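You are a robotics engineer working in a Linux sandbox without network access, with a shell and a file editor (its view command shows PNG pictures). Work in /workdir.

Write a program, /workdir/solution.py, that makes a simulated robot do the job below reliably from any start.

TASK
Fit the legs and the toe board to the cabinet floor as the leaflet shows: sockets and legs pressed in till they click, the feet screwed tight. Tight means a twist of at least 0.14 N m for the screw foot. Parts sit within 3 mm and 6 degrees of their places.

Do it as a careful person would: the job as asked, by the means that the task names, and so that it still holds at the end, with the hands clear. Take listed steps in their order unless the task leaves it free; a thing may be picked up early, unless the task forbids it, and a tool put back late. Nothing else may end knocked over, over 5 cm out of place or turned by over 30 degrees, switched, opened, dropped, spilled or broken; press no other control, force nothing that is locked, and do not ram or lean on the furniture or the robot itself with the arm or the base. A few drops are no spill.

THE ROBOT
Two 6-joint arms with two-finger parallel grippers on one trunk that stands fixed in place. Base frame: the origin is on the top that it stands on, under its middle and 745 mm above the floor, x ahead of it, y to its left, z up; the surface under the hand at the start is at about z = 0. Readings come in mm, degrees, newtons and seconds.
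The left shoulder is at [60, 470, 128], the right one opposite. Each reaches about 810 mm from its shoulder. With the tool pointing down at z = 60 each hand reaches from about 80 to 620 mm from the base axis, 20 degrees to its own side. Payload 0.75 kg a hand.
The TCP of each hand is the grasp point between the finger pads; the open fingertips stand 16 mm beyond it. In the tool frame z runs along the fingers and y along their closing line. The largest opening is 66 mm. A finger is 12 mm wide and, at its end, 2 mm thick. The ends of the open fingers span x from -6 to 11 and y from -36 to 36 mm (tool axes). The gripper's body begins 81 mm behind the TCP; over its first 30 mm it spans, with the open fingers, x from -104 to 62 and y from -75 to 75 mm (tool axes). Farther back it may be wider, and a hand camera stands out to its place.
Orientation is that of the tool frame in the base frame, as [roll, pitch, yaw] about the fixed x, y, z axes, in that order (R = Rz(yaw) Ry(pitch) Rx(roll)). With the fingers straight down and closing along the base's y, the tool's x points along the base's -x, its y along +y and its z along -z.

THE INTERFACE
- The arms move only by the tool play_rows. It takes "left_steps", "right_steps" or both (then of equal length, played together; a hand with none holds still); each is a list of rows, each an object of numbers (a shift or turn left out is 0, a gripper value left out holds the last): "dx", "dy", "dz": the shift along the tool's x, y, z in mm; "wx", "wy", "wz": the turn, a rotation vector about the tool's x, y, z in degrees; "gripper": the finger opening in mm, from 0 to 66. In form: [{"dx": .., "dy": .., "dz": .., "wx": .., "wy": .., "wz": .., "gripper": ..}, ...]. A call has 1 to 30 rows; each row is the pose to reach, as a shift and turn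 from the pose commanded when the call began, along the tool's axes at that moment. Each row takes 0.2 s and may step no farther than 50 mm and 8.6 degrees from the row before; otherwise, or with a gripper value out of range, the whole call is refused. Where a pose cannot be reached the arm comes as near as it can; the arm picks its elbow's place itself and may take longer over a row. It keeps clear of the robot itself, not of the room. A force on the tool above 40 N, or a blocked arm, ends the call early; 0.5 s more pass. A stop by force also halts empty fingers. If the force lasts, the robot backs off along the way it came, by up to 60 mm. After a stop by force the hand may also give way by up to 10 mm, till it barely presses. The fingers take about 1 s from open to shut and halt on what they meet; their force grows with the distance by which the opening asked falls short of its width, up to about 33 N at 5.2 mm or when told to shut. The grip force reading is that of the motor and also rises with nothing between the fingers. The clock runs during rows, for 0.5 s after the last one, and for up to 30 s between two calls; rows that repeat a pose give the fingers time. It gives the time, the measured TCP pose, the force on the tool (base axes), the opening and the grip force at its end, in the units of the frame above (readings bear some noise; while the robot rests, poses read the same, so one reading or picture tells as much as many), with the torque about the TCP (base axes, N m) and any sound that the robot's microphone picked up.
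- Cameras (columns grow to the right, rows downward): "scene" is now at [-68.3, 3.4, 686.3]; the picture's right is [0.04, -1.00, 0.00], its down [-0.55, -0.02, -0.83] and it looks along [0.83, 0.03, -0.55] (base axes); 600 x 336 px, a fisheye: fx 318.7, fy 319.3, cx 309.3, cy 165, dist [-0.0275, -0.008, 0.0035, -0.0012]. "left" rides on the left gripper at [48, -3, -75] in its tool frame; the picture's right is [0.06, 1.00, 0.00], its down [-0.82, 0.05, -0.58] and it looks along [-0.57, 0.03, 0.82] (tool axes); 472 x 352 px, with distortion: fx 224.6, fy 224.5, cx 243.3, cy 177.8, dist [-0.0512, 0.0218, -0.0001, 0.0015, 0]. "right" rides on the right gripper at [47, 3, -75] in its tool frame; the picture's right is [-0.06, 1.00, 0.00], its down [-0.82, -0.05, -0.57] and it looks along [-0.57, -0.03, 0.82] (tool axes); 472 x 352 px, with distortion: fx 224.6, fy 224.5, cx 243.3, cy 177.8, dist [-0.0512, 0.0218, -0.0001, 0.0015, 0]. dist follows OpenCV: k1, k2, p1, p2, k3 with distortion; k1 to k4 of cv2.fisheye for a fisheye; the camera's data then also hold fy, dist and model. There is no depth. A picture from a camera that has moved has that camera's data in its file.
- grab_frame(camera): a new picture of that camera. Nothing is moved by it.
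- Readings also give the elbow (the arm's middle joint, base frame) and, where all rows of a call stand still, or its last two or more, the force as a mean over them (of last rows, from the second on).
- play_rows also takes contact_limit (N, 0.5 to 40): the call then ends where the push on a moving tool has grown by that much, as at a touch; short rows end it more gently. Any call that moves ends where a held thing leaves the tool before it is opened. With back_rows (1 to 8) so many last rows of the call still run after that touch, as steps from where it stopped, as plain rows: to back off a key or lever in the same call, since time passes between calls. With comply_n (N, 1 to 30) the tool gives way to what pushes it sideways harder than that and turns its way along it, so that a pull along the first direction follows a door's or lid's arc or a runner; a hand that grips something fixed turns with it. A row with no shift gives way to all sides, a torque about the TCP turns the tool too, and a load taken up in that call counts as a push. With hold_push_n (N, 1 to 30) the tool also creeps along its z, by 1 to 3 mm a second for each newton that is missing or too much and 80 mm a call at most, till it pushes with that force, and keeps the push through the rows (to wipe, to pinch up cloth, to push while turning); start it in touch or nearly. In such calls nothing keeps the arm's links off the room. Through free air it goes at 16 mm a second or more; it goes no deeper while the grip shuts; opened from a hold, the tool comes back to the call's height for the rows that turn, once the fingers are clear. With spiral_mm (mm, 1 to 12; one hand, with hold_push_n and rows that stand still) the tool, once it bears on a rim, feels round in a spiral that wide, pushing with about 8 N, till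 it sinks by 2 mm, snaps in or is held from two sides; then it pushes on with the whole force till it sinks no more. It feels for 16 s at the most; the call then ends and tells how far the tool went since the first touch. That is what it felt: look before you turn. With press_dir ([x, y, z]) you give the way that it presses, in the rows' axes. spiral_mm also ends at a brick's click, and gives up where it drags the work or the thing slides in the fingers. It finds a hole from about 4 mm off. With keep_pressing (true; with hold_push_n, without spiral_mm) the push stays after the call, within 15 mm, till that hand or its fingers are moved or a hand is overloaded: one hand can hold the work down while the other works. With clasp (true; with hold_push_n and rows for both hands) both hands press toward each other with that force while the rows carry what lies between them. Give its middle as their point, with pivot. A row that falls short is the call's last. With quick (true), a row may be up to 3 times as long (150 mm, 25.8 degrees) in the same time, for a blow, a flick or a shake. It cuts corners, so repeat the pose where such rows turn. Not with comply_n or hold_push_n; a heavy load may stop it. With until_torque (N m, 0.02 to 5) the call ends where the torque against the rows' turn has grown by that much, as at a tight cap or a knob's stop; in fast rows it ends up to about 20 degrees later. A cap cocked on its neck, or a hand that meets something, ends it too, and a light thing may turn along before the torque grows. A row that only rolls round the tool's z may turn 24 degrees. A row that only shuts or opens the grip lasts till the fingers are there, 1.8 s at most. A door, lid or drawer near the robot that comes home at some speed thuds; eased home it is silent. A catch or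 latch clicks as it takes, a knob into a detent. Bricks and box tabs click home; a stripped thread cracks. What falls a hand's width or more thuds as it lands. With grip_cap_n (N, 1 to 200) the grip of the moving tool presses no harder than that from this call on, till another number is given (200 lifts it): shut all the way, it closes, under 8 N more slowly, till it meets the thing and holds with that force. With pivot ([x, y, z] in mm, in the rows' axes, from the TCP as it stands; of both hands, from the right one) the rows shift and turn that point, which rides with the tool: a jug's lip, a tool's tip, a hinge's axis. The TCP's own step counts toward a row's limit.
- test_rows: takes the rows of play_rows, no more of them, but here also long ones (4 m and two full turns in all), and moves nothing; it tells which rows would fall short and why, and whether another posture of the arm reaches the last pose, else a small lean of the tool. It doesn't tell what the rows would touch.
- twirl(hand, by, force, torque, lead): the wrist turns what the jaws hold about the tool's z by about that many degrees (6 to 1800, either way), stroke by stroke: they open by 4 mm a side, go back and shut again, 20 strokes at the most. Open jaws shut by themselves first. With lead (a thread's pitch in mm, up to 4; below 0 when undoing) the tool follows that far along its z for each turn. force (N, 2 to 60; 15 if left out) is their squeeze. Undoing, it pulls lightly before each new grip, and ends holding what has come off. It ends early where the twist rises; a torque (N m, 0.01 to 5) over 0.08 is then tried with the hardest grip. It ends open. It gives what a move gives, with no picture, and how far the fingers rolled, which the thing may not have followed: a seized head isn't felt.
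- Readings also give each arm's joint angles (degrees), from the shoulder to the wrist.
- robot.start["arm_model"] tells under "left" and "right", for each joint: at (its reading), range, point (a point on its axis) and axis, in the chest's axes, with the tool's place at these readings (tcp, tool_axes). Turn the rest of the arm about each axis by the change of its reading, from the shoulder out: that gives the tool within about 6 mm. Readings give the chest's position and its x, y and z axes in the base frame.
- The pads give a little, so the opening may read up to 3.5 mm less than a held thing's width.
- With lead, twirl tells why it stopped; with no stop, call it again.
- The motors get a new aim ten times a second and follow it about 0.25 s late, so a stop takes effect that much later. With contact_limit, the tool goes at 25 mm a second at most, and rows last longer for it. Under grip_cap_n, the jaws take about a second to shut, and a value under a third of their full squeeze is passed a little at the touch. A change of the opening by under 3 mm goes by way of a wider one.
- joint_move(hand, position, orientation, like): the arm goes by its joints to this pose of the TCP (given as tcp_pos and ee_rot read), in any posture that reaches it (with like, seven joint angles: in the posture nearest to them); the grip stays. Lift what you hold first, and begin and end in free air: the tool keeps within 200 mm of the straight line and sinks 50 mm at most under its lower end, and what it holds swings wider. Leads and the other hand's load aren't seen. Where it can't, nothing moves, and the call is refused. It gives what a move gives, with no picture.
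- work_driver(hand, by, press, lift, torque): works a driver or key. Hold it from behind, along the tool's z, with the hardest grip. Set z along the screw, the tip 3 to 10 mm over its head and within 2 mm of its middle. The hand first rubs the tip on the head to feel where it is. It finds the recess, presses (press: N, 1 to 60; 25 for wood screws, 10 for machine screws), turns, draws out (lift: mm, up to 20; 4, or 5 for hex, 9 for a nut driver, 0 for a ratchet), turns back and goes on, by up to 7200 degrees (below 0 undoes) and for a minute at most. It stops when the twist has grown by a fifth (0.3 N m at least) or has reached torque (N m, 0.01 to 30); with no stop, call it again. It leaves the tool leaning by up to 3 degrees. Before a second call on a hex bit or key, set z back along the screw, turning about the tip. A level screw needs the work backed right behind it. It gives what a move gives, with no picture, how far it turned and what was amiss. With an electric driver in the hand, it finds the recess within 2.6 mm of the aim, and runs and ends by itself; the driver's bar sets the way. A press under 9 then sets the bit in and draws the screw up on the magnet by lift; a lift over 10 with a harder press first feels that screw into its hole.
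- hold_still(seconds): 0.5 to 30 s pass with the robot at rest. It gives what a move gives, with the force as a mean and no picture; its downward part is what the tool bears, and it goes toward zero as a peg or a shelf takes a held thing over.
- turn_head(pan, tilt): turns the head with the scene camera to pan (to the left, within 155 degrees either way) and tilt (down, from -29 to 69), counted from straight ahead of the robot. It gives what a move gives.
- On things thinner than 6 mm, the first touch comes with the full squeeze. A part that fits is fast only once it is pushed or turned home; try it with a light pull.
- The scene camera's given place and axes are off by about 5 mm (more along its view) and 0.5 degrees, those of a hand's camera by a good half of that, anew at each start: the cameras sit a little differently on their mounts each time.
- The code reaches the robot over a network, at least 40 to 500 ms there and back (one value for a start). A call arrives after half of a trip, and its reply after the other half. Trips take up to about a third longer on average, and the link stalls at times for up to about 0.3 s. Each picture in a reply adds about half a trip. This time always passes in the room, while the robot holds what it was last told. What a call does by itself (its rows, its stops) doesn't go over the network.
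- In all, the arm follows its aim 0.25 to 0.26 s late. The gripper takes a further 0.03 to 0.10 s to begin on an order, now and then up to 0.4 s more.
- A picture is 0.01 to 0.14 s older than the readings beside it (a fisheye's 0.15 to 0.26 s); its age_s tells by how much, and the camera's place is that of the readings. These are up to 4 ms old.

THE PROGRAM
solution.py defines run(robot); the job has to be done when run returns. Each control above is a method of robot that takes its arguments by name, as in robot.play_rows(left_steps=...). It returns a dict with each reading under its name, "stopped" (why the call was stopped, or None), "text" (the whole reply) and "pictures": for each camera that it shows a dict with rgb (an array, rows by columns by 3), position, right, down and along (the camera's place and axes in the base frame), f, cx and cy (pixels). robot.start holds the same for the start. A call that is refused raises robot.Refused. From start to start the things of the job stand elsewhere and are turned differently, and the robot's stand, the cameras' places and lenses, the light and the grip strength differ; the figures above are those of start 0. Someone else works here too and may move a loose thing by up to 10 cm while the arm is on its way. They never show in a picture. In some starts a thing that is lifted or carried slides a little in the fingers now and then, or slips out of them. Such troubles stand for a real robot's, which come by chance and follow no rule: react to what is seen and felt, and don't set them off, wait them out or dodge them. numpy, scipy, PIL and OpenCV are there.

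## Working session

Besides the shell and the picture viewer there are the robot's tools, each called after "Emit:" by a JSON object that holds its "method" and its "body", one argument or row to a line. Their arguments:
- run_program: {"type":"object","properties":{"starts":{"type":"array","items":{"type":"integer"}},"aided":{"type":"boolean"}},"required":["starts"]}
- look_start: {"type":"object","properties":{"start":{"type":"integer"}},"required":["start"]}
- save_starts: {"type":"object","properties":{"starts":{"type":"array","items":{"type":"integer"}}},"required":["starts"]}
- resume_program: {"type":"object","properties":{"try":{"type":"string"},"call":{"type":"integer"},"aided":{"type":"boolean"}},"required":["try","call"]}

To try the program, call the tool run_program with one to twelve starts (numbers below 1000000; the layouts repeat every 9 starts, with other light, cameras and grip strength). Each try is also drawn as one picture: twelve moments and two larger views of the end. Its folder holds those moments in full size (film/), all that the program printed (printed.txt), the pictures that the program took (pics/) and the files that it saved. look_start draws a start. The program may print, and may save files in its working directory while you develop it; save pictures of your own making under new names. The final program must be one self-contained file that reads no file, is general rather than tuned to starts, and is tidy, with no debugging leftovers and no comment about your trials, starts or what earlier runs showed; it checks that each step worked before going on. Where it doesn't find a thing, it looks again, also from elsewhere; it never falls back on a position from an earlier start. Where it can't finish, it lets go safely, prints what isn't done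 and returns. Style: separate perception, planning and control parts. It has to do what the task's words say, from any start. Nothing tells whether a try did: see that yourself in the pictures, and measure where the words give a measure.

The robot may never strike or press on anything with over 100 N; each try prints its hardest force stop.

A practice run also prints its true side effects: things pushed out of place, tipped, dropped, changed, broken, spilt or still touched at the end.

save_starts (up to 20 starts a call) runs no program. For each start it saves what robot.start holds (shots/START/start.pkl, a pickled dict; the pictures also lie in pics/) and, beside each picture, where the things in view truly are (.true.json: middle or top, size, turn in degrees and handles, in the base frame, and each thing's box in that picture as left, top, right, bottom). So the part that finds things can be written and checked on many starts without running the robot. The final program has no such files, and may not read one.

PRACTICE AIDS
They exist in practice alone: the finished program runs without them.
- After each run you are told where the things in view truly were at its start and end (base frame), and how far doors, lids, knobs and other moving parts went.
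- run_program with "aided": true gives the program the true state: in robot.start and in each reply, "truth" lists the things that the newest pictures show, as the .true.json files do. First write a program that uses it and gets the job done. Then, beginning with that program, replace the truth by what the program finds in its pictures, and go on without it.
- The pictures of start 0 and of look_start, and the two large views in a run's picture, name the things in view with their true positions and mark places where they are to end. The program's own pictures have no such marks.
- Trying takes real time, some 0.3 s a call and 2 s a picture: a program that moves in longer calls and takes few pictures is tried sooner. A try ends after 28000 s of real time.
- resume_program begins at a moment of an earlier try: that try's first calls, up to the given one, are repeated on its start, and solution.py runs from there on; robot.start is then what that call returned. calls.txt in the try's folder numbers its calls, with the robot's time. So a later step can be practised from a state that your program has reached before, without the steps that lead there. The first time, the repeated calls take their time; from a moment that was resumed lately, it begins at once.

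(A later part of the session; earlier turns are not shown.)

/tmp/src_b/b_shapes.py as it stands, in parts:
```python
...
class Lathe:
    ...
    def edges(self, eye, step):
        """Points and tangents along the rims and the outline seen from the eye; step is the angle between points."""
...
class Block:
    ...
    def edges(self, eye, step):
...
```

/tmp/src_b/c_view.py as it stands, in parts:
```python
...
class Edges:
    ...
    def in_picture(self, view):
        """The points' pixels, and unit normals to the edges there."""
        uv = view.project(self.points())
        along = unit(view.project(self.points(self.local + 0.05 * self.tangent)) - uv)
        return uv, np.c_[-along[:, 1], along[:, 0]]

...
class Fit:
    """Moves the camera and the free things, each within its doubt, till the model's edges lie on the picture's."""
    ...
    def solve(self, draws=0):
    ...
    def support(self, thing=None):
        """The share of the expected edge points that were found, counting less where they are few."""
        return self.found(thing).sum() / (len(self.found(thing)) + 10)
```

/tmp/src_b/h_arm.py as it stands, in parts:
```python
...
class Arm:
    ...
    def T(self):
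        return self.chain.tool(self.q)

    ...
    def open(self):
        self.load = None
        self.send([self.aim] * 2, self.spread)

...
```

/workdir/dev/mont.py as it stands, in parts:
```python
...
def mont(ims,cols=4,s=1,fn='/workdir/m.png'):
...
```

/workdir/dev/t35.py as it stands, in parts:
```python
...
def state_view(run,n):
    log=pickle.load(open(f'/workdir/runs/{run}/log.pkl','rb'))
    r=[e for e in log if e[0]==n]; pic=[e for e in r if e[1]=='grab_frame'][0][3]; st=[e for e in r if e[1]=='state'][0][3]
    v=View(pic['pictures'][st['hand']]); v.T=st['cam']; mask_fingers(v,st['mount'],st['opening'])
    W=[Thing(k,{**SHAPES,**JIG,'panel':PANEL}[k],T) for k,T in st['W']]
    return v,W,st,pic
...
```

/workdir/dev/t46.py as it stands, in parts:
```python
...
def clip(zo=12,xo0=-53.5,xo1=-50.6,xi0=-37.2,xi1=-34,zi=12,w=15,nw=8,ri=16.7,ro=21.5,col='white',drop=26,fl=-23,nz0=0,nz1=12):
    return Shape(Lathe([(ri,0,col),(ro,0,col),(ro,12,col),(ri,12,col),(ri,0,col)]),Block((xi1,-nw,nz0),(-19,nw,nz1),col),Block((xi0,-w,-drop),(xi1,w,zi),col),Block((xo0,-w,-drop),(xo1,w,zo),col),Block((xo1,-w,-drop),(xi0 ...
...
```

```bash
cd /workdir; cat dev/t48.py dev/xw.py dev/trace.py dev/x9.py dev/xdrop.py dev/x11.py; cat /tmp/hope.txt | head -5; sed -n 95,229p src/c_view.py
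```

```text
exec(open('lib.py').read())
ST=pickle.load(open('../shots/0/start.pkl','rb'))
class R: start=ST
def scene_for(kind,hole,ey):
    w=Scout(R); sc=w.scene; W=known_world(); sc.jig=W[:8]; sc.parts=W[8:]; sc.easels=[Thing('easel',SHAPES['easel'],pose((175,ey,0)))]
    for k in ('socket','leg','clip','foot'):
        for h in PLACES[k]:
            p=[p for p in sc.loose() if p.kind==k][0]
            if (k,h)==(kind,hole): sc.parts.remove(p); return w,p
            p.T=sc.seat(k,h) if k!='foot' else shifted(sc.seat(k,h),-8.5*UP); sc.fitted[k,h]=p
def sample(seed):
    rng=np.random.default_rng(seed); kind=('socket','leg','clip','foot')[seed%4]; hole=int(rng.choice(PLACES[kind]))
    w,p=scene_for(kind,hole,rng.choice([25,58,20,-11,61,123,187,137,172])); sc=w.scene
    src=p.p[:2].copy(); rest=RESTS[kind][rng.integers(len(RESTS[kind]))]
    while True:
        xy=src+(sc.seat(kind,hole)[:2,3]-src)*rng.random()+rng.normal(size=2)*55; Rr=attitude(rest,rng.uniform(0,6.28))
        T=pose((*xy,0),Rr); top=tops_under(sc.jig,apply(T,p.shape.middle)[None,:2])[0][0]
        if not np.isfinite(top): continue
        p.T=pose((*xy,top+stand_height(kind,Rr)),Rr)
        low=p.skin[p.skin[:,2]<top+1.5]
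        if clearance(p.skin+0.3*UP,0,sc.things())>-0.1 and np.ptp(tops_under(sc.jig,low[:,:2])[0])<1: break
    sc.parts.append(p); return w,p,kind,hole,rest
if __name__=='__main__' and len(sys.argv)>1:
  for seed in range(int(sys.argv[1]),int(sys.argv[2])):
    w,p,kind,hole,rest=sample(seed); t=time.process_time(); seat=w.scene.seat(kind,hole)
    m=w.planner.first_move([p],seat)
    print(seed,kind,hole,rest,p.middle.round(),'HOPELESS' if m is None else f'{m.hand} {m.cost:.1f} last {m.last}',f'{time.process_time()-t:.1f}s',flush=True)
def known_world():
    P = pose((520, 70, 30))
    T = [Thing('panel', PANEL, P)] + [Thing(k, s, P) for k, s in JIG.items()]
    T += [Thing('socket', SHAPES['socket'], pose((x, y, 25))) for x in (550, 635) for y in (-150, -235)]
    T += [Thing('leg', SHAPES['leg'], pose((x, 280, 12))) for x in (403, 481, 559, 637)]
    T += [Thing('foot', SHAPES['foot'], pose((x, 358, 34))) for x in (403, 481, 559, 637)]
    T += [Thing('clip', SHAPES['clip'], pose((455, y, 38))) for y in (-150, -235)]
    return T + [Thing('board', SHAPES['board'], pose((520, 435, 12), rot_z(math.pi / 2)))]
def near(W, kind, p): return min((t for t in W if t.kind == kind), key=lambda t: np.linalg.norm(t.p[:2] - p[:2]))


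# ---- tracing ----
ROB = [None]; DEPTH = [0]
def now(): return ROB[0].t
def true_of(th):
    """aided: the true origin, yaw and tilt of the part nearest to th, in the program's world"""
    r = ROB[0]; word = {'clip': 'clip', 'socket': 'socket', 'leg': 'cabinet leg', 'foot': 'foot', 'board': 'board'}.get(th.kind)
    c = [t for t in (r.truth or []) if word and word in t['name']]
    if not c or not getattr(r, 'job', None) or not r.job.scene.jig: return ''
    B = pose((520, 70, 30)) @ inverse(r.job.scene.frame); m = apply(B, th.middle)
    t = min(c, key=lambda t: np.linalg.norm(np.array(t['centre']) - m))
    return f"est-true {(m - t['centre']).round(1)} true {t['centre']} y{t['yaw']} t{t['tilt']}"
def wp(p):
    j = ROB[0].job
    return (apply(pose((520, 70, 30)) @ inverse(j.scene.frame), p) if j.scene.jig else np.asarray(p)).round(1)
def say(*a):
    with open('trace.txt', 'a') as f: f.write(f'{ROB[0].n:4d} {now():5.0f} ' + ' ' * DEPTH[0] + ' '.join(str(x) for x in a) + '\n')
def trace(cls, name, before=None, after=None):
    f = getattr(cls, name)
    def g(s, *a, **k):
        if before: say(name, before(s, *a, **k))
        DEPTH[0] += 1
        try: r = f(s, *a, **k)
        except Trouble as e:
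            DEPTH[0] -= 1
            if not getattr(e, 'told', 0): say('!!', name, type(e).__name__, e); e.told = 1
            raise
        DEPTH[0] -= 1
        if after:
            text = after(s, r, *a, **k)
            if not (isinstance(text, str) and text == ''): say(name + '>', text)
        return r
    setattr(cls, name, g)
def pd(th): return f"{th.kind} {wp(th.p)} lean {np.degrees(th.T[:2, 2]).round(1)}" + ('' if th.kind in ROUND else f" yaw {math.degrees(yaw_of(inverse(ROB[0].job.scene.frame) @ th.T)):.1f}")
def look_after(s, fit, scene, free=(), draws=0):
    shot(ROB[0], fit)
    ROB[0].log.append((ROB[0].n, 'state', {}, dict(hand=s.hand, cam=fit.view.T, tool=s.T, mount=s.mount, opening=s.opening, W=[(t.kind, t.T.copy()) for t in scene.things()], free=[scene.things().index(t) for t in free])))
    return f"{s.hand[0]} {tw(fit.state[:6]).round(1)} sup {fit.support():.2f}/{len(fit.found())} " + ' | '.join(f"{pd(t)} {fit.support(t):.2f}/{len(fit.found(t))} {true_of(t)}" for t in free)
def tool_desc(arm, T):
    d = T[:3, 3] - arm.chain.shoulder
    return f"tilt {math.degrees(math.acos(-T[2, 2])):.0f} daz {math.degrees(wrap(math.atan2(T[1, 1], T[0, 1]) - math.pi / 2 - math.atan2(d[1], d[0]))):.0f}"
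trace(Arm, 'look', None, look_after)
trace(Arm, 'settle', None, lambda s, r, goal, a, h, point=PAD, **k: (apply(s.T, point) - apply(goal, point)).round(1))
trace(Arm, 'bear', None, lambda s, r, goal, push, *a: f"{push} miss {(apply(s.T, PAD) - apply(goal, PAD)).round(1)} z {s.load.p[2] if s.load else 0:.1f} F {s.force} w {s.opening} {s.sounds}")
trace(Arm, 'resync', None, lambda s, r: s.in_step)
trace(Worker, 'take_hold', lambda s, m: f"{m.hand} cost {m.cost:.1f} {pd(m.part)} {tool_desc(s.arms[m.hand], m.part.T @ m.grasp)}", lambda s, arm, m: f"w {arm.opening} miss {(apply(arm.T, PAD) - apply(m.part.T @ m.grasp, PAD)).round(1)}")
trace(Worker, 'put_down', lambda s, arm, T: f"{wp(T[:3, 3])} z-axis {T[:3, 2].round(1)} {tool_desc(arm, T @ inverse(arm.hold))}")
trace(Worker, 'put_in', lambda s, arm, T, h: f"{wp(T[:3, 3])} {tool_desc(arm, T @ inverse(arm.hold))}")
trace(Worker, 'reseat', lambda s, part, T, h: pd(part))
trace(Worker, 'free_hand', lambda s, arm: f"{arm.hand} {arm.load and pd(arm.load)} w {arm.opening}")
trace(Worker, 'screw', lambda s, foot, seat: pd(foot))
trace(Scout, 'regard', lambda s, part: pd(part), lambda s, r, part: f"{pd(part)} {part.support:.2f} {true_of(part)}")
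trace(Scout, 'examine', lambda s, place: wp(place), lambda s, r, place: f"missing {s.scene.missing()} last {pd(s.scene.parts[-1])} {s.scene.parts[-1].support:.2f} {true_of(s.scene.parts[-1])}")
trace(Scout, 'glance', None, lambda s, r, *a: (cv2.imwrite(f'fit_{ROB[0].n:04d}.jpg', draw(r.view, Fit(r.view, s.scene.things(), wanted=s.scene.easels + s.scene.parts).solve())[:, :, ::-1]), f"easel {[(wp(e.p), round(e.support, 2)) for e in s.scene.easels]} missing {s.scene.missing()}")[1])
trace(Scout, 'survey', None, lambda s, r: f"{s.scene.frame[:3, 3].round()} missing {s.scene.missing()}")
trace(Scout, 'calibrate', None, lambda s, r, h: tw(gap(s.arms[h].mount, s.arms[h].read_mount)))
trace(Finder, 'find', None, lambda s, r, wanted, area, seats=None: '' if seats is None else [f"{pd(t)} z{t.T[2, 2]:.2f} sup {t.support:.2f}" for t in r])
_second = second_opinion
def second_opinion(fit, thing, doubt, starts):
    T = thing.T; _second(fit, thing, doubt, starts)
    if thing.T is not T: say('  second opinion', pd(thing), f'{thing.support:.2f}', true_of(thing))
def stroke_after(s, r, arm, centre, tilt, start, end, push):
    o = f"{np.degrees([tilt, start, end, start - end]).round()} push {push} twist {r:.2f} miss {(apply(arm.T, PAD) - centre).round(1)} {arm.sounds}"
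    if ROB[0].truth and getattr(ROB[0], 'spy', 0) and push > 5:
        o += stack(arm, centre)
    return o
trace(Worker, 'stroke', None, stroke_after)
trace(Worker, 'slide_in', None, lambda s, r, arm, *a: pd(arm.load))
for _v in ('fit', 'tighten', 'align'): trace(Job, _v, lambda s, k, h: f'==== {k} {h}', lambda s, r, k, h: checkpoint(ROB[0], s, f'{k} {h}') or 'ok')
def start_no(): return int(_os.getcwd().rsplit('start', 1)[1].split('_')[0])
def new_job(robot):
    ROB[0] = robot; robot.job = Job(robot); return robot.job
def resume_job(robot, fn, call=None):
    ROB[0] = robot; job = robot.job = restore(robot, '/workdir/runs/' + fn)
    if call is not None:
        robot.n = call
        for arm in job.worker.arms.values():
            arm.take(robot.start); arm.aim = arm.q.copy(); arm.in_step = False
    robot.truth = robot.start.get('truth'); robot.t = robot.start.get('time_s', 0)
    return job
def stack(arm, centre):
    r = ROB[0]; r.grab_frame(camera=arm.hand)
    d = {t['name'].split()[-1][:3]: t for t in r.truth if np.hypot(*(np.array(t['centre']) - wp(centre))[:2]) < 25}
    y = lambda k: d[k]['yaw'] if k in d else float('nan')
    return f"leg {y('leg'):.0f} foot-leg {(y('foo') - y('leg') + 180) % 360 - 180:.0f} leg-soc {(y('leg') - y('soc') + 180) % 360 - 180:.0f} clip {y('cli'):.0f} foot {d.get('foo', {}).get('centre')}"


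def main(robot):
    job = new_job(robot); robot.spy = 1
    job.run()


DROPS = {}
_go = Scout.go
def go_and_drop(s, arm, goal, opening=None, lowest=0.0):
    kind = arm.load and arm.load.kind
    plan = DROPS.get(kind)
    if plan and plan.pop(0):
        path = s.planner.route(arm.hand, arm.q, goal, arm.opening, s.scene.things(arm.load), [apply(arm.hold, arm.load.shape.skin)], lowest)
        k = int(np.random.default_rng(start_no() + ROB[0].n).uniform(0.1, 0.9) * len(path)); part, spread_ = arm.load, arm.spread
        arm.follow(path[:k + 1], rest=0)
        arm.load = None
        arm.follow(list(path[k:k + 3]), grip=OPEN, rest=1); part.T = arm.T @ arm.hold
        arm.shut(); arm.load = part; arm.spread = spread_; arm.in_step = False
        say('DROPPED', kind, wp(part.p), arm.sounds)
        if ROB[0].truth is not None:
            ROB[0].grab_frame(camera='scene')
            word = {'leg': 'cabinet leg'}.get(kind, kind)
            say('   now', [(t['centre'], t['yaw'], t['tilt']) for t in ROB[0].truth if word in t['name']])
        raise Trouble('dropped on purpose')
    return _go(s, arm, goal, opening, lowest)
Scout.go = go_and_drop
def fits(*spec): return [('fit', k, h) for k, hs in spec for h in hs]


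class Dice:
    def __init__(s, p, skip=0): s.p, s.rng, s.last, s.skip = p, np.random.default_rng(start_no()), 0, skip
    def __bool__(s): return True
    def pop(s, i):
        hit = s.last <= 0 and s.rng.random() < s.p; s.last = int(s.rng.choice([0, 2, 4])) if hit else s.last - 1
        return hit
_next = Planner.next_move
def next_fallen(s, kind, seat):
    fallen = [p for p in s.scene.free() if p.kind == kind and id(p) not in s.first and not getattr(p, 'hopeless', 0)]
    move = s.first_move(fallen, seat) if fallen else None
    if fallen and not move:
        say('HOPELESS', [pd(p) + f' z{p.T[2, 2]:.2f}' for p in fallen])
        for p in fallen: p.hopeless = 1
    return move or _next(s, kind, seat)
def main(robot):
    global ATTEMPTS
    job = new_job(robot); robot.spy = 1
    n = start_no() // 9 - 30
    if n < 4:
        return job.run()
    robot.limit = 1500; ATTEMPTS = 9
    kind = ('socket', 'leg', 'foot', 'clip')[n % 4]
    job.attempt(job.prepare); job.prepare = lambda: None
    job.planner.keep = list(job.scene.parts); job.planner.first = {id(p) for p in job.scene.parts}; Planner.next_move = next_fallen
    DROPS[kind] = Dice(0.6)
    holes = (1, 0) if kind == 'clip' else (3, 0, 1, 2) if n < 8 else (2, 1, 0, 3)
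    kinds = {'socket': ['socket'], 'leg': ['socket', 'leg'], 'foot': ['socket', 'leg', 'foot'], 'clip': ['socket', 'leg', 'clip']}[kind]
    steps = [('fit', k, h) for h in holes for k in kinds]
    for verb, k, h in steps:
        print(k, h, job.attempt(job.fit, k, h) if all(job.scene.hosts(k, h)) else 'no host', round(robot.t))
    job.attempt(job.stand_clear)
0 socket 1 (102, 0) [ 597. -155.   50.] right 8.4 last False 3.0s
1 leg 1 (180, 0) [408. 284.  46.] left 6.6 last False 2.2s
2 clip 1 (25, 0) [516. -10.  40.] HOPELESS 7.1s
3 foot 0 (0, 0) [554. 271.  29.] left 1.1 last True 0.3s
4 socket 3 (180, 0) [ 619. -146.   44.] right 11.5 last False 2.9s
            dark = np.fmin(sides[0].max(1), sides[1].max(1)) < 60
            room = np.where(dark[:, None], 130.0, np.fmin(*sides))
            self.contrast = np.nan_to_num(np.where(np.isnan(sides[0]), room, sides[0])
                                          - np.where(np.isnan(sides[1]), room, sides[1])) @ VIVID
            self.keep(np.linalg.norm(self.contrast, axis=1) > 35)

    def keep(self, chosen):
        self.local, self.tangent = self.local[chosen], self.tangent[chosen]
        self.owner, self.contrast = self.owner[chosen], self.contrast[chosen]

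    def points(self, local=None):
        poses = np.array([thing.T for thing in self.things])[self.owner]
        return np.einsum("nij,nj->ni", poses[:, :3, :3], self.local if local is None else local) + poses[:, :3, 3]

    def in_picture(self, view):
        """The points' pixels, and unit normals to the edges there."""
        uv = view.project(self.points())
        along = unit(view.project(self.points(self.local + 0.05 * self.tangent)) - uv)
        return uv, np.c_[-along[:, 1], along[:, 0]]

    def strength(self, view, uv, normal, chosen=slice(None)):
        """How well the picture's change of colour at uv (... x points x 2) agrees with the expected one, 0 to 1."""
        change = (view.sample(uv + normal) - view.sample(uv - normal)) @ VIVID
        size = np.linalg.norm(self.contrast[chosen], axis=1)
        agree = np.maximum((change * self.contrast[chosen]).sum(-1) / size, 0)
        agree *= (agree / (np.linalg.norm(change, axis=-1) + 1e-6)) ** 2
        return agree / (agree + 8 + 0.15 * size) * view.shows(uv, 1)

    def seek(self, view, reach):
        """For each point the offset along its normal to the likeliest edge within reach, and a weight for it."""
        uv, normal = self.in_picture(view)
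        offsets = np.arange(-reach - 1, reach + 1.01, 0.5)
        s = self.strength(view, uv + offsets[:, None, None] * normal, normal)
        peak = (s[1:-1] >= s[:-2]) & (s[1:-1] > s[2:]) & (s[:-2] > 0) & (s[2:] > 0)
        best = (peak * s[1:-1] * np.exp(-0.5 * (offsets[1:-1, None] / (0.8 * reach + 0.5)) ** 2)).argmax(0)
        n = np.arange(len(uv))
        before, top, after = s[best, n], s[best + 1, n], s[best + 2, n]
        fine = 0.25 * (before - after) / np.minimum(before - 2 * top + after, -1e-6)
        weight = peak[best, n] * np.clip((top - 0.15) / 0.35, 0, 1)
        return uv, normal, offsets[best + 1] + np.clip(fine, -0.5, 0.5), weight


class Fit:
    """Moves the camera and the free things, each within its doubt, till the model's edges lie on the picture's."""

    PIXEL_NOISE = 1.6

    def __init__(self, view, things, camera_cov=None, free=(), wanted=None, pivot=None):
        self.view, self.things, self.free, self.wanted = view, things, list(free), wanted
        self.pivot = view.T[:3, 3].copy() if pivot is None else pivot
        self.rig = inverse(pose(self.pivot)) @ view.T
        self.priors = [pose(self.pivot)] + [thing.T for thing in self.free]
        self.cov = np.diag(np.concatenate([np.zeros(6)] + [thing.doubt ** 2 for thing in self.free]) + 1e-12)
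        if camera_cov is not None:
            self.cov[:6, :6] += camera_cov
        self.prior_info = np.linalg.inv(self.cov)
        self.info = np.zeros_like(self.cov)
        self.state = np.zeros(len(self.cov))
        self.edges, self.matched = None, None

    def put(self, state):
        self.state = state
        self.view.T = nudged(self.priors[0], state[:6]) @ self.rig
        for k, thing in enumerate(self.free, 1):
            thing.T = nudged(self.priors[k], state[6 * k:6 * k + 6])

    def slopes(self, uv, normal):
        """How far each edge point moves along its normal for a change of each unknown."""
        points = self.edges.points()
        push = np.stack([((self.view.project(points + 0.02 * axis) - uv) * normal).sum(1) / 0.02 for axis in np.eye(3)], 1)
        J = np.zeros((len(uv), len(self.state)))
        J[:, :6] = -np.c_[push, np.cross(points - self.pivot - self.state[:3], push)]
        for k, thing in enumerate(self.free, 1):
            own = self.edges.owner == self.things.index(thing)
            J[own, 6 * k:6 * k + 6] = np.c_[push[own], np.cross(points[own] - thing.p, push[own])]
        return J

    def refine(self, reaches):
        for reach in reaches:
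            uv, normal, offset, weight = self.edges.seek(self.view, reach)
            J, change, scale = self.slopes(uv, normal), np.zeros(len(self.state)), 0.45 + 0.22 * reach
            for scale in (2.5 * scale, 1.5 * scale, scale, scale):
                w = weight / (1 + ((offset - J @ change) / scale) ** 2) ** 2 / max(self.PIXEL_NOISE, 1.5 * scale) ** 2
                self.info = J.T @ (J * w[:, None])
                change = np.linalg.solve(self.info + self.prior_info, J.T @ (w * offset) - self.prior_info @ self.state)
            self.matched = weight * (np.abs(offset - J @ change) < 1.1)
            self.put(self.state + change)

    def scout(self, count):
        """The best of many states drawn within the doubts, best first."""
        uv, normal = self.edges.in_picture(self.view)
        chosen = np.linspace(0, len(uv) - 1, min(len(uv), 220)).astype(int)
        J = self.slopes(uv, normal)[chosen]
        offsets = np.arange(-60.0, 61.0)
        table = self.edges.strength(self.view, uv[chosen] + offsets[:, None, None] * normal[chosen], normal[chosen], chosen)
        table = cv2.GaussianBlur(cv2.dilate(table.astype(np.float32), np.ones((3, 1))), (1, 0), sigmaX=1, sigmaY=1.5)
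        random, root = np.random.default_rng(0), np.linalg.cholesky(self.cov)
        draws = random.normal(size=(count, len(root))) * random.uniform(0.3, 1.3, (count, 1))
        for width in (0.35, 0.2, 0.1, 0.05):
            moves = np.clip(draws @ root.T @ J.T + 60.5, 0, 120).astype(int)
            score = table[moves, np.arange(len(chosen))].mean(1) - 0.002 * (draws ** 2).sum(1)
            best = draws[np.argsort(-score)[:count // 25]]
            draws = np.repeat(best, 25, 0) + random.normal(size=(25 * len(best), len(root))) * width
        picks = [best[0]]
        for draw in best[1:]:
            if len(picks) < 3 and all(np.abs(J @ root @ (draw - pick)).mean() > 2 for pick in picks):
                picks.append(draw)
        return [self.state + root @ pick for pick in picks]

    def solve(self, draws=0):
        self.edges = Edges(self.view, self.things, self.wanted)
        self.matched = np.zeros(len(self.edges.owner))
        if len(self.matched) < 8:
            return self
        first, results = self.edges, []
        for start in [self.state] + (self.scout(draws) if draws else []):
            self.put(start)
            self.edges = first
            self.refine((6, 4, 3))
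            results.append((self.matched.mean() - 0.002 * self.state @ self.prior_info @ self.state, self.state))
        self.put(max(results, key=lambda result: result[0])[1])
        self.edges = Edges(self.view, self.things, self.wanted)
        self.matched = np.zeros(len(self.edges.owner))
        if len(self.matched) >= 8:
            self.refine((3, 2, 1.5))
            self.cov = np.linalg.inv(self.info + self.prior_info)
        return self

    def found(self, thing=None):
        """For each expected edge point, of one thing or of all, how surely it was found."""
        return self.matched if thing is None else self.matched[self.edges.owner == self.things.index(thing)]

    def support(self, thing=None):
        """The share of the expected edge points that were found, counting less where they are few."""
        return self.found(thing).sum() / (len(self.found(thing)) + 10)
```

```bash
cd /workdir; cp -r src src_v3; cat dev/x13.py; cat dev/t35.py | head -30; cat dev/t57.py; cat dev/lib.py; sed -n 70,97p src/c_view.py
```

```text
def probe(arm, label):
    r = ROB[0]; r.grab_frame(camera='scene')
    c = wp(apply(arm.T, PAD))
    d = [(t['name'].split()[-1][:3], t['centre'], t['yaw'], t['tilt']) for t in r.truth if np.hypot(*(np.array(t['centre']) - c)[:2]) < 25 or 'floor' in t['name'] or 'panel' in t['name']]
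    say(label, 'pad', c, 'F', arm.force, 'M', arm.moment, arm.sounds, d)
def force_at(arm, G, force):
    q = arm.postures([G])[0]
    arm.ease_to(q - arm.SAG * arm.chain.weight_torques(q) + arm.yielding(q, np.array(force, float)), 4)
_sweep = Worker.sweep
def sweep(s, arm, centre, tilt, start, end, sink=0.0, force=None):
    _sweep(s, arm, centre, tilt, start, end, sink, force)
    if force is not None: probe(arm, f'swept {-force[2]:.0f} {np.degrees(end - start):.0f}')
Worker.sweep = sweep
def main(robot):
    job = new_job(robot); robot.spy = 0; robot.limit = 640
    n = start_no() // 9 - 57; w = job.worker
    job.attempt(job.prepare)
    hole = (3, 2, 3, 2, 1, 3)[n % 6]
    for k in ('socket', 'leg'): job.attempt(job.fit, k, hole)
    if n % 6 < 5: job.attempt(job.tighten, 'foot', hole)
    else: job.attempt(job.fit, 'foot', hole)
    kind = 'foot'
    part = job.scene.fitted[kind, hole]; seat = job.scene.seat(kind, hole)
    hand, tilt, start, end = job.planner.strokes(part, part.T)
    arm = w.use(hand); centre = apply(part.T, HANDLING[kind].pinch * UP); az = (start + end) / 2
    G = leaning(centre, az, tilt)
    w.go(arm, shifted(G, 35 * UP), 60); w.spot(arm, part, spread(1, (1, 1, 0))); centre = apply(part.T, HANDLING[kind].pinch * UP); G = leaning(centre, az, tilt)
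    arm.glide(G, 6); arm.settle(G, 1.3, 1.8)
    if n % 6 == 5:
        for i in range(5):
            w.sweep(arm, centre, tilt, az if i == 0 else end, start); w.stroke(arm, centre, tilt, start, end, 4.0)
        w.sweep(arm, centre, tilt, end, az); arm.settle(G, 1.3, 1.8)
    arm.shut(); arm.sounds = []; G = arm.T; probe(arm, f'gripped {hand} {np.degrees([tilt, az])}')
    d = rot_z(az) @ (LEFT if n % 4 < 2 else -AHEAD); push = 4 if n >= 6 else 20
    for f in (7, 10, 13, 16, 19, 22, 25, 29, 33, 38):
        force_at(arm, G, f * d - push * UP); probe(arm, f'side {f} {push} {np.round(d, 1)}')
        if arm.heard('pop'): break
    arm.relax(); force_at(arm, G, (0, 0, 0)); probe(arm, 'relaxed')
    if arm.heard('pop'):
        for h in (30, 45, 80):
            arm.sounds = []
            arm.glide(shifted(G, h * UP), 4, rest=2); arm.settle(shifted(G, h * UP), 1.0, 2.0); probe(arm, f'lift {h}')
            if h > 40: arm.send([arm.aim] * 10)
            arm.glide(shifted(G, 26 * UP), 4); arm.settle(shifted(G, 26 * UP), 1.0, 2.0); probe(arm, 'ready')
            w.lower(arm, G); probe(arm, 'lowered')
            w.press(arm, G); probe(arm, 'pressed'); arm.relax()
            if arm.heard('snap'): break
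    arm.open(); arm.glide(shifted(G, 35 * UP)); probe(arm, 'end')
exec(open('lib.py').read())
def state_view(run,n):
    log=pickle.load(open(f'/workdir/runs/{run}/log.pkl','rb'))
    r=[e for e in log if e[0]==n]; pic=[e for e in r if e[1]=='grab_frame'][0][3]; st=[e for e in r if e[1]=='state'][0][3]
    v=View(pic['pictures'][st['hand']]); v.T=st['cam']; mask_fingers(v,st['mount'],st['opening'])
    W=[Thing(k,{**SHAPES,**JIG,'panel':PANEL}[k],T) for k,T in st['W']]
    return v,W,st,pic
if __name__=='__main__' and len(sys.argv)>1:
  ims=[]
  for n in (197,198,213):
    v,W,st,pic=state_view('014_start0',n)
    clip=[t for t in W if t.kind=='clip' and t.p[2]>50][0]; T0=clip.T
    clip.doubt=spread(1,(1,1,8)); o=[]
    for a in range(-60,61,20):
        clip.T=T0; s=refit(v,W,clip,(math.radians(a),)); o.append((a,round(s,2),round(math.degrees(yaw_of(clip.T)))))
    print(n,o)
    clip.T=T0; refit(v,W,clip,np.radians(np.arange(0,360,20)))
    ims.append((str(n),draw(v,Fit(v,W,wanted=[clip]).solve())))
  mont(ims,3,0.7)
import re,glob,collections,numpy as np
D=collections.defaultdict(list)
for f in glob.glob('/workdir/runs/01[789]_*/trace.txt'):
    ctx=''
    for l in open(f):
        w=l[10:].split()
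        if w and w[0] in('take_hold','put_in','put_down','screw','regard','examine','bear>'): ctx=w[0]
        if w and w[0]=='look>':
            m=re.search(r'sup \S+ (\w+) \[.*?\] lean \[.*?\](?: yaw \S+)? (\S+)/(\d+) est-true \[(.*?)\]',l)
            if m:
                e=np.linalg.norm([float(x) for x in m[4].split()])
                if e<3.5: D[m[1],ctx].append((float(m[2]),f.split('/')[3][4:],int(l[:4])))
for k,v in sorted(D.items()):
    v.sort(); s=np.array([x[0] for x in v]); print(k,len(v),np.percentile(s,[0,5,25,50,90]).round(2),[x[1][5:]+':'+str(x[2]) for x in v[:4]])
import sys,pickle,time,glob
sys.path.insert(0,'/workdir/dev')
for f in sorted(glob.glob('/workdir/src/*.py'))+['/workdir/dev/harness.py','/workdir/dev/xw.py']:
    exec(compile(open(f).read(),f,'exec'))
from mont import mont
def toolT(r,h): return pose(r[h+'_tcp_pos'],Rotation.from_euler('xyz',r[h+'_ee_rot'],degrees=True).as_matrix())

    SPACING = 4.5

    def __init__(self, view, things, wanted=None):
        eye, step = view.T[:3, 3], self.SPACING / view.K[0, 0]
        local, tangents, owner = [np.zeros((0, 3))], [np.zeros((0, 3))], [np.zeros(0, int)]
        for number, thing in enumerate(things):
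            if thing.kind != "backdrop" and (wanted is None or thing in wanted):
                own_eye = apply(inverse(thing.T), eye)
                for solid in thing.shape.solids:
                    p, t = solid.edges(own_eye, step)
                    local.append(p), tangents.append(t), owner.append(np.full(len(p), number))
        self.things = things
        self.local, self.tangent, self.owner = np.vstack(local), np.vstack(tangents), np.concatenate(owner)
        self.contrast = np.zeros((len(self.owner), 3))
        self.keep(view.shows(view.project(self.points())))
        if len(self.owner):
            offset = self.points() - eye
            self.keep(cast(things, eye, unit(offset))[0] > np.linalg.norm(offset, axis=1) - 0.7)
        if len(self.owner):
            uv, normal = self.in_picture(view)
            sides = []
            for side in (1.2, -1.2):
                _, colour, index = cast(things, eye, view.rays(uv + side * normal))
                sides.append(np.where(index[:, None] < 0, np.nan, colour))
            dark = np.fmin(sides[0].max(1), sides[1].max(1)) < 60
            room = np.where(dark[:, None], 130.0, np.fmin(*sides))
            self.contrast = np.nan_to_num(np.where(np.isnan(sides[0]), room, sides[0])
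```

```bash
cd /workdir; grep -n "VIVID" src/c_view.py | head -3; sed -n 55,70p src/c_view.py; grep -n "leg" runs/018_start435/trace.txt | head -30; grep -n "put_in\|look>\|bear>" runs/017_start291/trace.txt | sed -n 1,400p | grep -n -B2 -A8 "snap" | grep leg | tail -12
```

```text
5:VIVID = 2.0 * np.eye(3) - 1.0 / 3  # counts hue double against brightness, which shade changes more
98:                                          - np.where(np.isnan(sides[1]), room, sides[1])) @ VIVID
117:        change = (view.sample(uv + normal) - view.sample(uv - normal)) @ VIVID
        sizes = 1.15 * self.K[0, 0] * radii / np.maximum(np.linalg.norm(middles - self.T[:3, 3], axis=1), radii)
        for uv, size in zip(self.project(middles), sizes):
            cv2.circle(mask, tuple(uv.round().astype(int).tolist()), int(size + 3), 1, -1)
        self.mask = mask > 0

    def sample(self, uv):
        """Colours at an array of pixels of any shape."""
        flat = np.asarray(uv, np.float32).reshape(-1, 2)
        grid = np.resize(flat, (len(flat) // 1024 + 1, 1024, 2))
        colours = cv2.remap(self.rgb, grid[..., 0], grid[..., 1], cv2.INTER_LINEAR, borderMode=cv2.BORDER_REPLICATE)
        return colours.reshape(-1, 3)[:len(flat)].reshape(uv.shape[:-1] + (3,))


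class Edges:
    """Points on the visible edges of things, with the change of colour that is expected across each."""

4:  10    18  glance> easel [(array([174.8, -11.5,  -0. ]), np.float64(0.79))] missing {'socket': 4, 'leg': 4, 'clip': 2, 'foot': 4, 'board': 1}
39:  61   119 fit ==== leg 0
40:  61   119  take_hold left cost 0.6 leg [479.4 280.3  12. ] lean [ 0. -0.] tilt 6 daz -16
41:  63   123   look> l [ 0.2 -0.2  0.1  0.  -0.   0. ] sup 0.70/503 leg [480.9 280.1  12.1] lean [0. 0.] 0.33/138 est-true [-0.1  0.1 -0.2] true [481.0, 280.0, 46.0] y90.0 t0
42:  63   123  !! take_hold Trouble the leg is not to be seen at [478. 283.  12.]
45:  68   132 glance> easel [(array([175.2, -12.2,  -0. ]), np.float64(0.78))] missing {'leg': 1}
46:  68   132 find> ['leg [479.8 280.5  12. ] lean [-0. -0.] z1.00 sup 0.47', 'leg [391.1   1.7  28. ] lean [26.4 50.9] z0.00 sup 0.13']
49:  70   140  find> ['leg [481.2 280.2  12. ] lean [0. 0.] z1.00 sup 0.36']
50:  70   140    second opinion leg [492.  279.1  13.7] lean [-9.3  1.1] 0.61 est-true [ 5.6 -0.3  1. ] true [481.0, 280.0, 46.0] y90.0 t0
51:  70   140 examine> missing {} last leg [492.  279.1  13.7] lean [-9.3  1.1] 0.61 est-true [ 5.6 -0.3  1. ] true [481.0, 280.0, 46.0] y90.0 t0
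52:  70   140 fit ==== leg 0
53:  70   140  take_hold left cost 0.6 leg [559.  279.3  12. ] lean [ 0. -0.] tilt 6 daz -9
54:  72   144   look> l [ 0.1  0.2 -0.1  0.1  0.  -0. ] sup 0.55/327 leg [559.3 280.   12.1] lean [-0.  0.] 0.36/138 est-true [ 0.3  0.  -0.2] true [559.0, 280.0, 46.0] y90.0 t0
58:  78   154   look> l [-0.2 -0.1  0.1 -0.  -0.   0. ] sup 0.79/348 leg [474.6 173.2  68.2] lean [0.1 0.1] 0.50/125 est-true [ 0.7  0.3 -0. ] true [474.0, 173.0, 102.0] y100.0 t0 | socket [475.3 175.   29.5] lean [-0.2  0.3] 0.81/53 est-true [ 0.2  0.  -1. ] true [475.0, 175.0, 38.0] y141.0 t0
63:  86   166   look> l [-0.1 -0.  -0.1 -0.  -0.   0. ] sup 0.90/404 leg [474.3 175.   34.6] lean [ 0.2 -0.1] 0.73/121 est-true [-0.5 -0.   0.3] true [475.0, 175.0, 68.0] y100.0 t0
65:  88   170 look> l [-0.2  0.2 -0.  -0.  -0.   0. ] sup 0.87/339 leg [473.8 174.8  34.7] lean [ 0.6 -0.2] 0.73/125 est-true [-0.8 -0.4  0.5] true [475.0, 175.0, 68.0] y100.0 t0
67:  91   174 gripped left [0. 0.] pad [473.7 175.3  78. ] F [ 1.2 -0.7  4.7] M [0.08 0.07 0.  ] [] [('leg', [475.0, 175.0, 68.0], 100.0, 0), ('soc', [475.0, 175.0, 38.0], 141.0, 0), ('pan', [520.0, 70.0, 21.0], 90.0, 0)]
69:  94   178 twist 2 0.10 pad [474.8 175.5  78.1] F [-5.3  4.2 -0.8] M [-0.11 -0.25  0.1 ] [] [('leg', [475.0, 175.0, 68.0], 62.0, 0), ('soc', [475.0, 175.0, 38.0], 103.0, 0), ('pan', [520.0, 70.0, 21.0], 90.0, 0)]
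71:  97   182 twist 12 -0.17 pad [473.6 175.1  78. ] F [11.9 -7.5  7.2] M [ 0.1   0.22 -0.14] [] [('leg', [475.0, 175.0, 68.0], 100.0, 0), ('soc', [475.0, 175.0, 38.0], 141.0, 0), ('pan', [520.0, 70.0, 21.0], 90.0, 0)]
73: 100   186 twist 22 0.24 pad [474.4 175.5  77. ] F [-7.5  5.1 18.3] M [-0.11 -0.11  0.24] [] [('leg', [475.0, 175.0, 68.0], 66.0, 0), ('soc', [475.0, 175.0, 37.0], 107.0, 0), ('pan', [520.0, 70.0, 21.0], 90.0, 0)]
75: 103   190 twist 32 -0.24 pad [473.  175.2  72.4] F [ 9.8 -7.1 14.7] M [-0.49 -0.02 -0.22] [] [('leg', [474.0, 175.0, 68.0], 104.0, 0), ('soc', [475.0, 175.0, 37.0], 144.0, 0), ('pan', [520.0, 70.0, 21.0], 90.0, 0)]
76: 105   192 relaxed pad [473.  175.1  72.6] F [-2.8  2.7 -5.2] M [-0.23  0.    0.04] [] [('leg', [474.0, 175.0, 68.0], 104.0, 0), ('soc', [475.0, 175.0, 38.0], 145.0, 0), ('pan', [520.0, 70.0, 21.0], 90.0, 0)]
78: 109   198 side ('side', (-1, 0), 20) 4 pad [472.7 175.2  72.5] F [11.3 -7.4 12.7] M [ 0.06  0.06 -0.15] [] [('leg', [474.0, 175.0, 68.0], 104.0, 0), ('soc', [474.0, 175.0, 38.0], 145.0, 0), ('pan', [519.0, 70.0, 21.0], 90.0, 0)]
79: 111   200 side ('side', (-1, 0), 20) 7 pad [472.7 175.4  72.5] F [ 8.9 -4.  11.7] M [-0.05 -0.19 -0.1 ] [] [('leg', [474.0, 175.0, 68.0], 104.0, 0), ('soc', [474.0, 175.0, 38.0], 145.0, 0), ('pan', [519.0, 70.0, 21.0], 90.0, 0)]
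80: 113   202 side ('side', (-1, 0), 20) 10 pad [472.5 175.3  72.5] F [ 7.5 -2.  10.5] M [-0.18 -0.28 -0.14] [] [('leg', [474.0, 175.0, 68.0], 105.0, 0), ('soc', [474.0, 175.0, 38.0], 145.0, 0), ('pan', [519.0, 70.0, 21.0], 90.0, 0)]
81: 115   204 side ('side', (-1, 0), 20) 13 pad [472.4 175.3  72.5] F [11.  -3.3 10.8] M [-0.15 -0.35 -0.13] [] [('leg', [474.0, 176.0, 68.0], 105.0, 0), ('soc', [474.0, 175.0, 38.0], 145.0, 0), ('pan', [519.0, 70.0, 21.0], 90.0, 0)]
82: 117   206 side ('side', (-1, 0), 20) 16 pad [472.2 175.6  72.5] F [20.8 -9.9 12.8] M [ 0.09 -0.03 -0.11] [] [('leg', [474.0, 176.0, 68.0], 105.0, 1), ('soc', [474.0, 176.0, 38.0], 146.0, 1), ('pan', [519.0, 70.0, 21.0], 90.0, 0)]
83: 119   209 side ('side', (-1, 0), 20) 20 pad [471.9 175.8  72.5] F [14.6 -5.6 11. ] M [-0.07 -0.44 -0.07] [] [('leg', [473.0, 176.0, 68.0], 105.0, 1), ('soc', [474.0, 176.0, 38.0], 146.0, 1), ('pan', [519.0, 71.0, 21.0], 90.0, 0)]
84: 121   211 side ('side', (-1, 0), 20) 24 pad [470.8 175.8  73. ] F [18.  -6.  13.3] M [-0.19 -0.38 -0.13] [] [('leg', [472.0, 176.0, 69.0], 105.0, 2), ('soc', [473.0, 176.0, 38.0], 146.0, 2), ('pan', [519.0, 71.0, 21.0], 90.0, 0)]
85: 123   213 relaxed pad [470.8 175.8  73.2] F [ 2.2 -2.2 -1. ] M [-0.04  0.27 -0.03] [] [('leg', [472.0, 176.0, 69.0], 105.0, 2), ('soc', [474.0, 176.0, 38.0], 146.0, 2), ('pan', [519.0, 71.0, 21.0], 90.0, 0)]
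70-143: 194   373   look> l [ 0.5  0.3  0.1  0.   0.  -0. ] sup 0.53/167 leg [403.6 279.9  12. ] lean [-0.  0.] 0.46/130 est-true [ 0.6 -0.1 -0.3] true [403.0, 280.0, 46.0] y90.0 t0
72-147: 200   386   look> l [-0.1  0.  -0.2 -0.   0.1 -0. ] sup 0.69/173 leg [605.2 -36.6  73.1] lean [-1.1  0.3] 0.33/56 est-true [-0.5  0.6 19.9] true [605.0, -37.0, 87.0] y-10.0 t1 | socket [604.7 -35.4  30. ] lean [-0.2 -0.2] 0.25/16 est-true [ 0.7  0.6 -0.5] true [604.0, -36.0, 38.0] y100.0 t0
75-152: 213   407   look> l [-0.  -0.2 -0.1 -0.  -0.   0. ] sup 0.70/251 leg [602.1 -33.6  57.1] lean [ 1.6 -1.2] 0.47/65 est-true [-0.   0.7 19.8] true [603.0, -35.0, 71.0] y-9.0 t2 | socket [604.7 -35.2  30.1] lean [-0.4 -0.2] 0.47/43 est-true [ 0.7 -0.2 -2.4] true [604.0, -35.0, 40.0] y100.0 t2
79-159: 236   446   look> l [ 0.2 -0.  -0.2 -0.   0.  -0. ] sup 0.75/239 leg [601.7 -33.2  56.9] lean [ 1.1 -0.9] 0.50/63 est-true [-0.7  0.3 20.6] true [603.0, -34.0, 70.0] y-6.0 t2 | socket [604.8 -35.1  30.4] lean [-0.5 -0.2] 0.40/35 est-true [ 0.7 -0.2 -1.1] true [604.0, -35.0, 39.0] y103.0 t2
84-168: 261   484  !! put_in Trouble the leg does not go in
```

```bash
cd /workdir/dev; export OMP_NUM_THREADS=1 OPENBLAS_NUM_THREADS=1; cat > t58.py <<'E'
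import sys; A=sys.argv[1:]; sys.argv=sys.argv[:1]
exec(open('t35.py').read())
ims=[]
for run,n in [('018_start435',63),('018_start435',72),('018_start435',70),('017_start291',200),('017_start291',213),('017_start291',194)]:
    v,W,st,pic=state_view(run,n)
    leg=W[st['free'][0]] if st['free'] else min([t for t in W if t.kind=='leg'],key=lambda t:np.linalg.norm(t.p-v.T[:3,3]))
    f=Fit(v,W,wanted=[leg]).solve()
    c=np.linalg.norm(f.edges.contrast,axis=1)
    print(run,n,round(f.support(leg),2),[(lo,int(((c>=lo)&(c<hi)).sum()),round(f.matched[(c>=lo)&(c<hi)].mean(),2) if ((c>=lo)&(c<hi)).any() else None) for lo,hi in [(35,50),(50,70),(70,90),(90,130),(130,999)]])
    im=cv2.resize(np.clip(v.rgb,0,255).astype(np.uint8),None,fx=2,fy=2,interpolation=cv2.INTER_CUBIC)
    uv,_=f.edges.in_picture(v)
    for p,m in zip(uv,f.matched): cv2.circle(im,tuple((p*2+0.5).round().astype(int).tolist()),1,(0,255,0) if m>0.5 else (255,0,0),-1)
    x,y=(uv.mean(0)*2).astype(int); x=np.clip(x,200,im.shape[1]-200); y=np.clip(y,200,im.shape[0]-200)
    ims.append((f'{run[4:]} {n}',im[y-200:y+200,x-200:x+200]))
mont(ims,3,1.0)
E
python3 t58.py
```

```text
018_start435 63 0.33 [(35, 0, None), (50, 58, np.float64(0.05)), (70, 11, np.float64(0.67)), (90, 42, np.float64(0.41)), (130, 27, np.float64(0.8))]
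018_start435 72 0.34 [(35, 0, None), (50, 59, np.float64(0.05)), (70, 11, np.float64(0.77)), (90, 41, np.float64(0.49)), (130, 27, np.float64(0.7))]
018_start435 70 0.04 [(35, 0, None), (50, 13, np.float64(0.07)), (70, 0, None), (90, 0, None), (130, 0, None)]
017_start291 200 0.33 [(35, 0, None), (50, 15, np.float64(0.48)), (70, 0, None), (90, 34, np.float64(0.26)), (130, 8, np.float64(0.75))]
017_start291 213 0.46 [(35, 0, None), (50, 33, np.float64(0.79)), (70, 0, None), (90, 28, np.float64(0.18)), (130, 5, np.float64(0.8))]
017_start291 194 0.46 [(35, 0, None), (50, 24, np.float64(0.38)), (70, 20, np.float64(0.05)), (90, 18, np.float64(0.89)), (130, 68, np.float64(0.57))]
```

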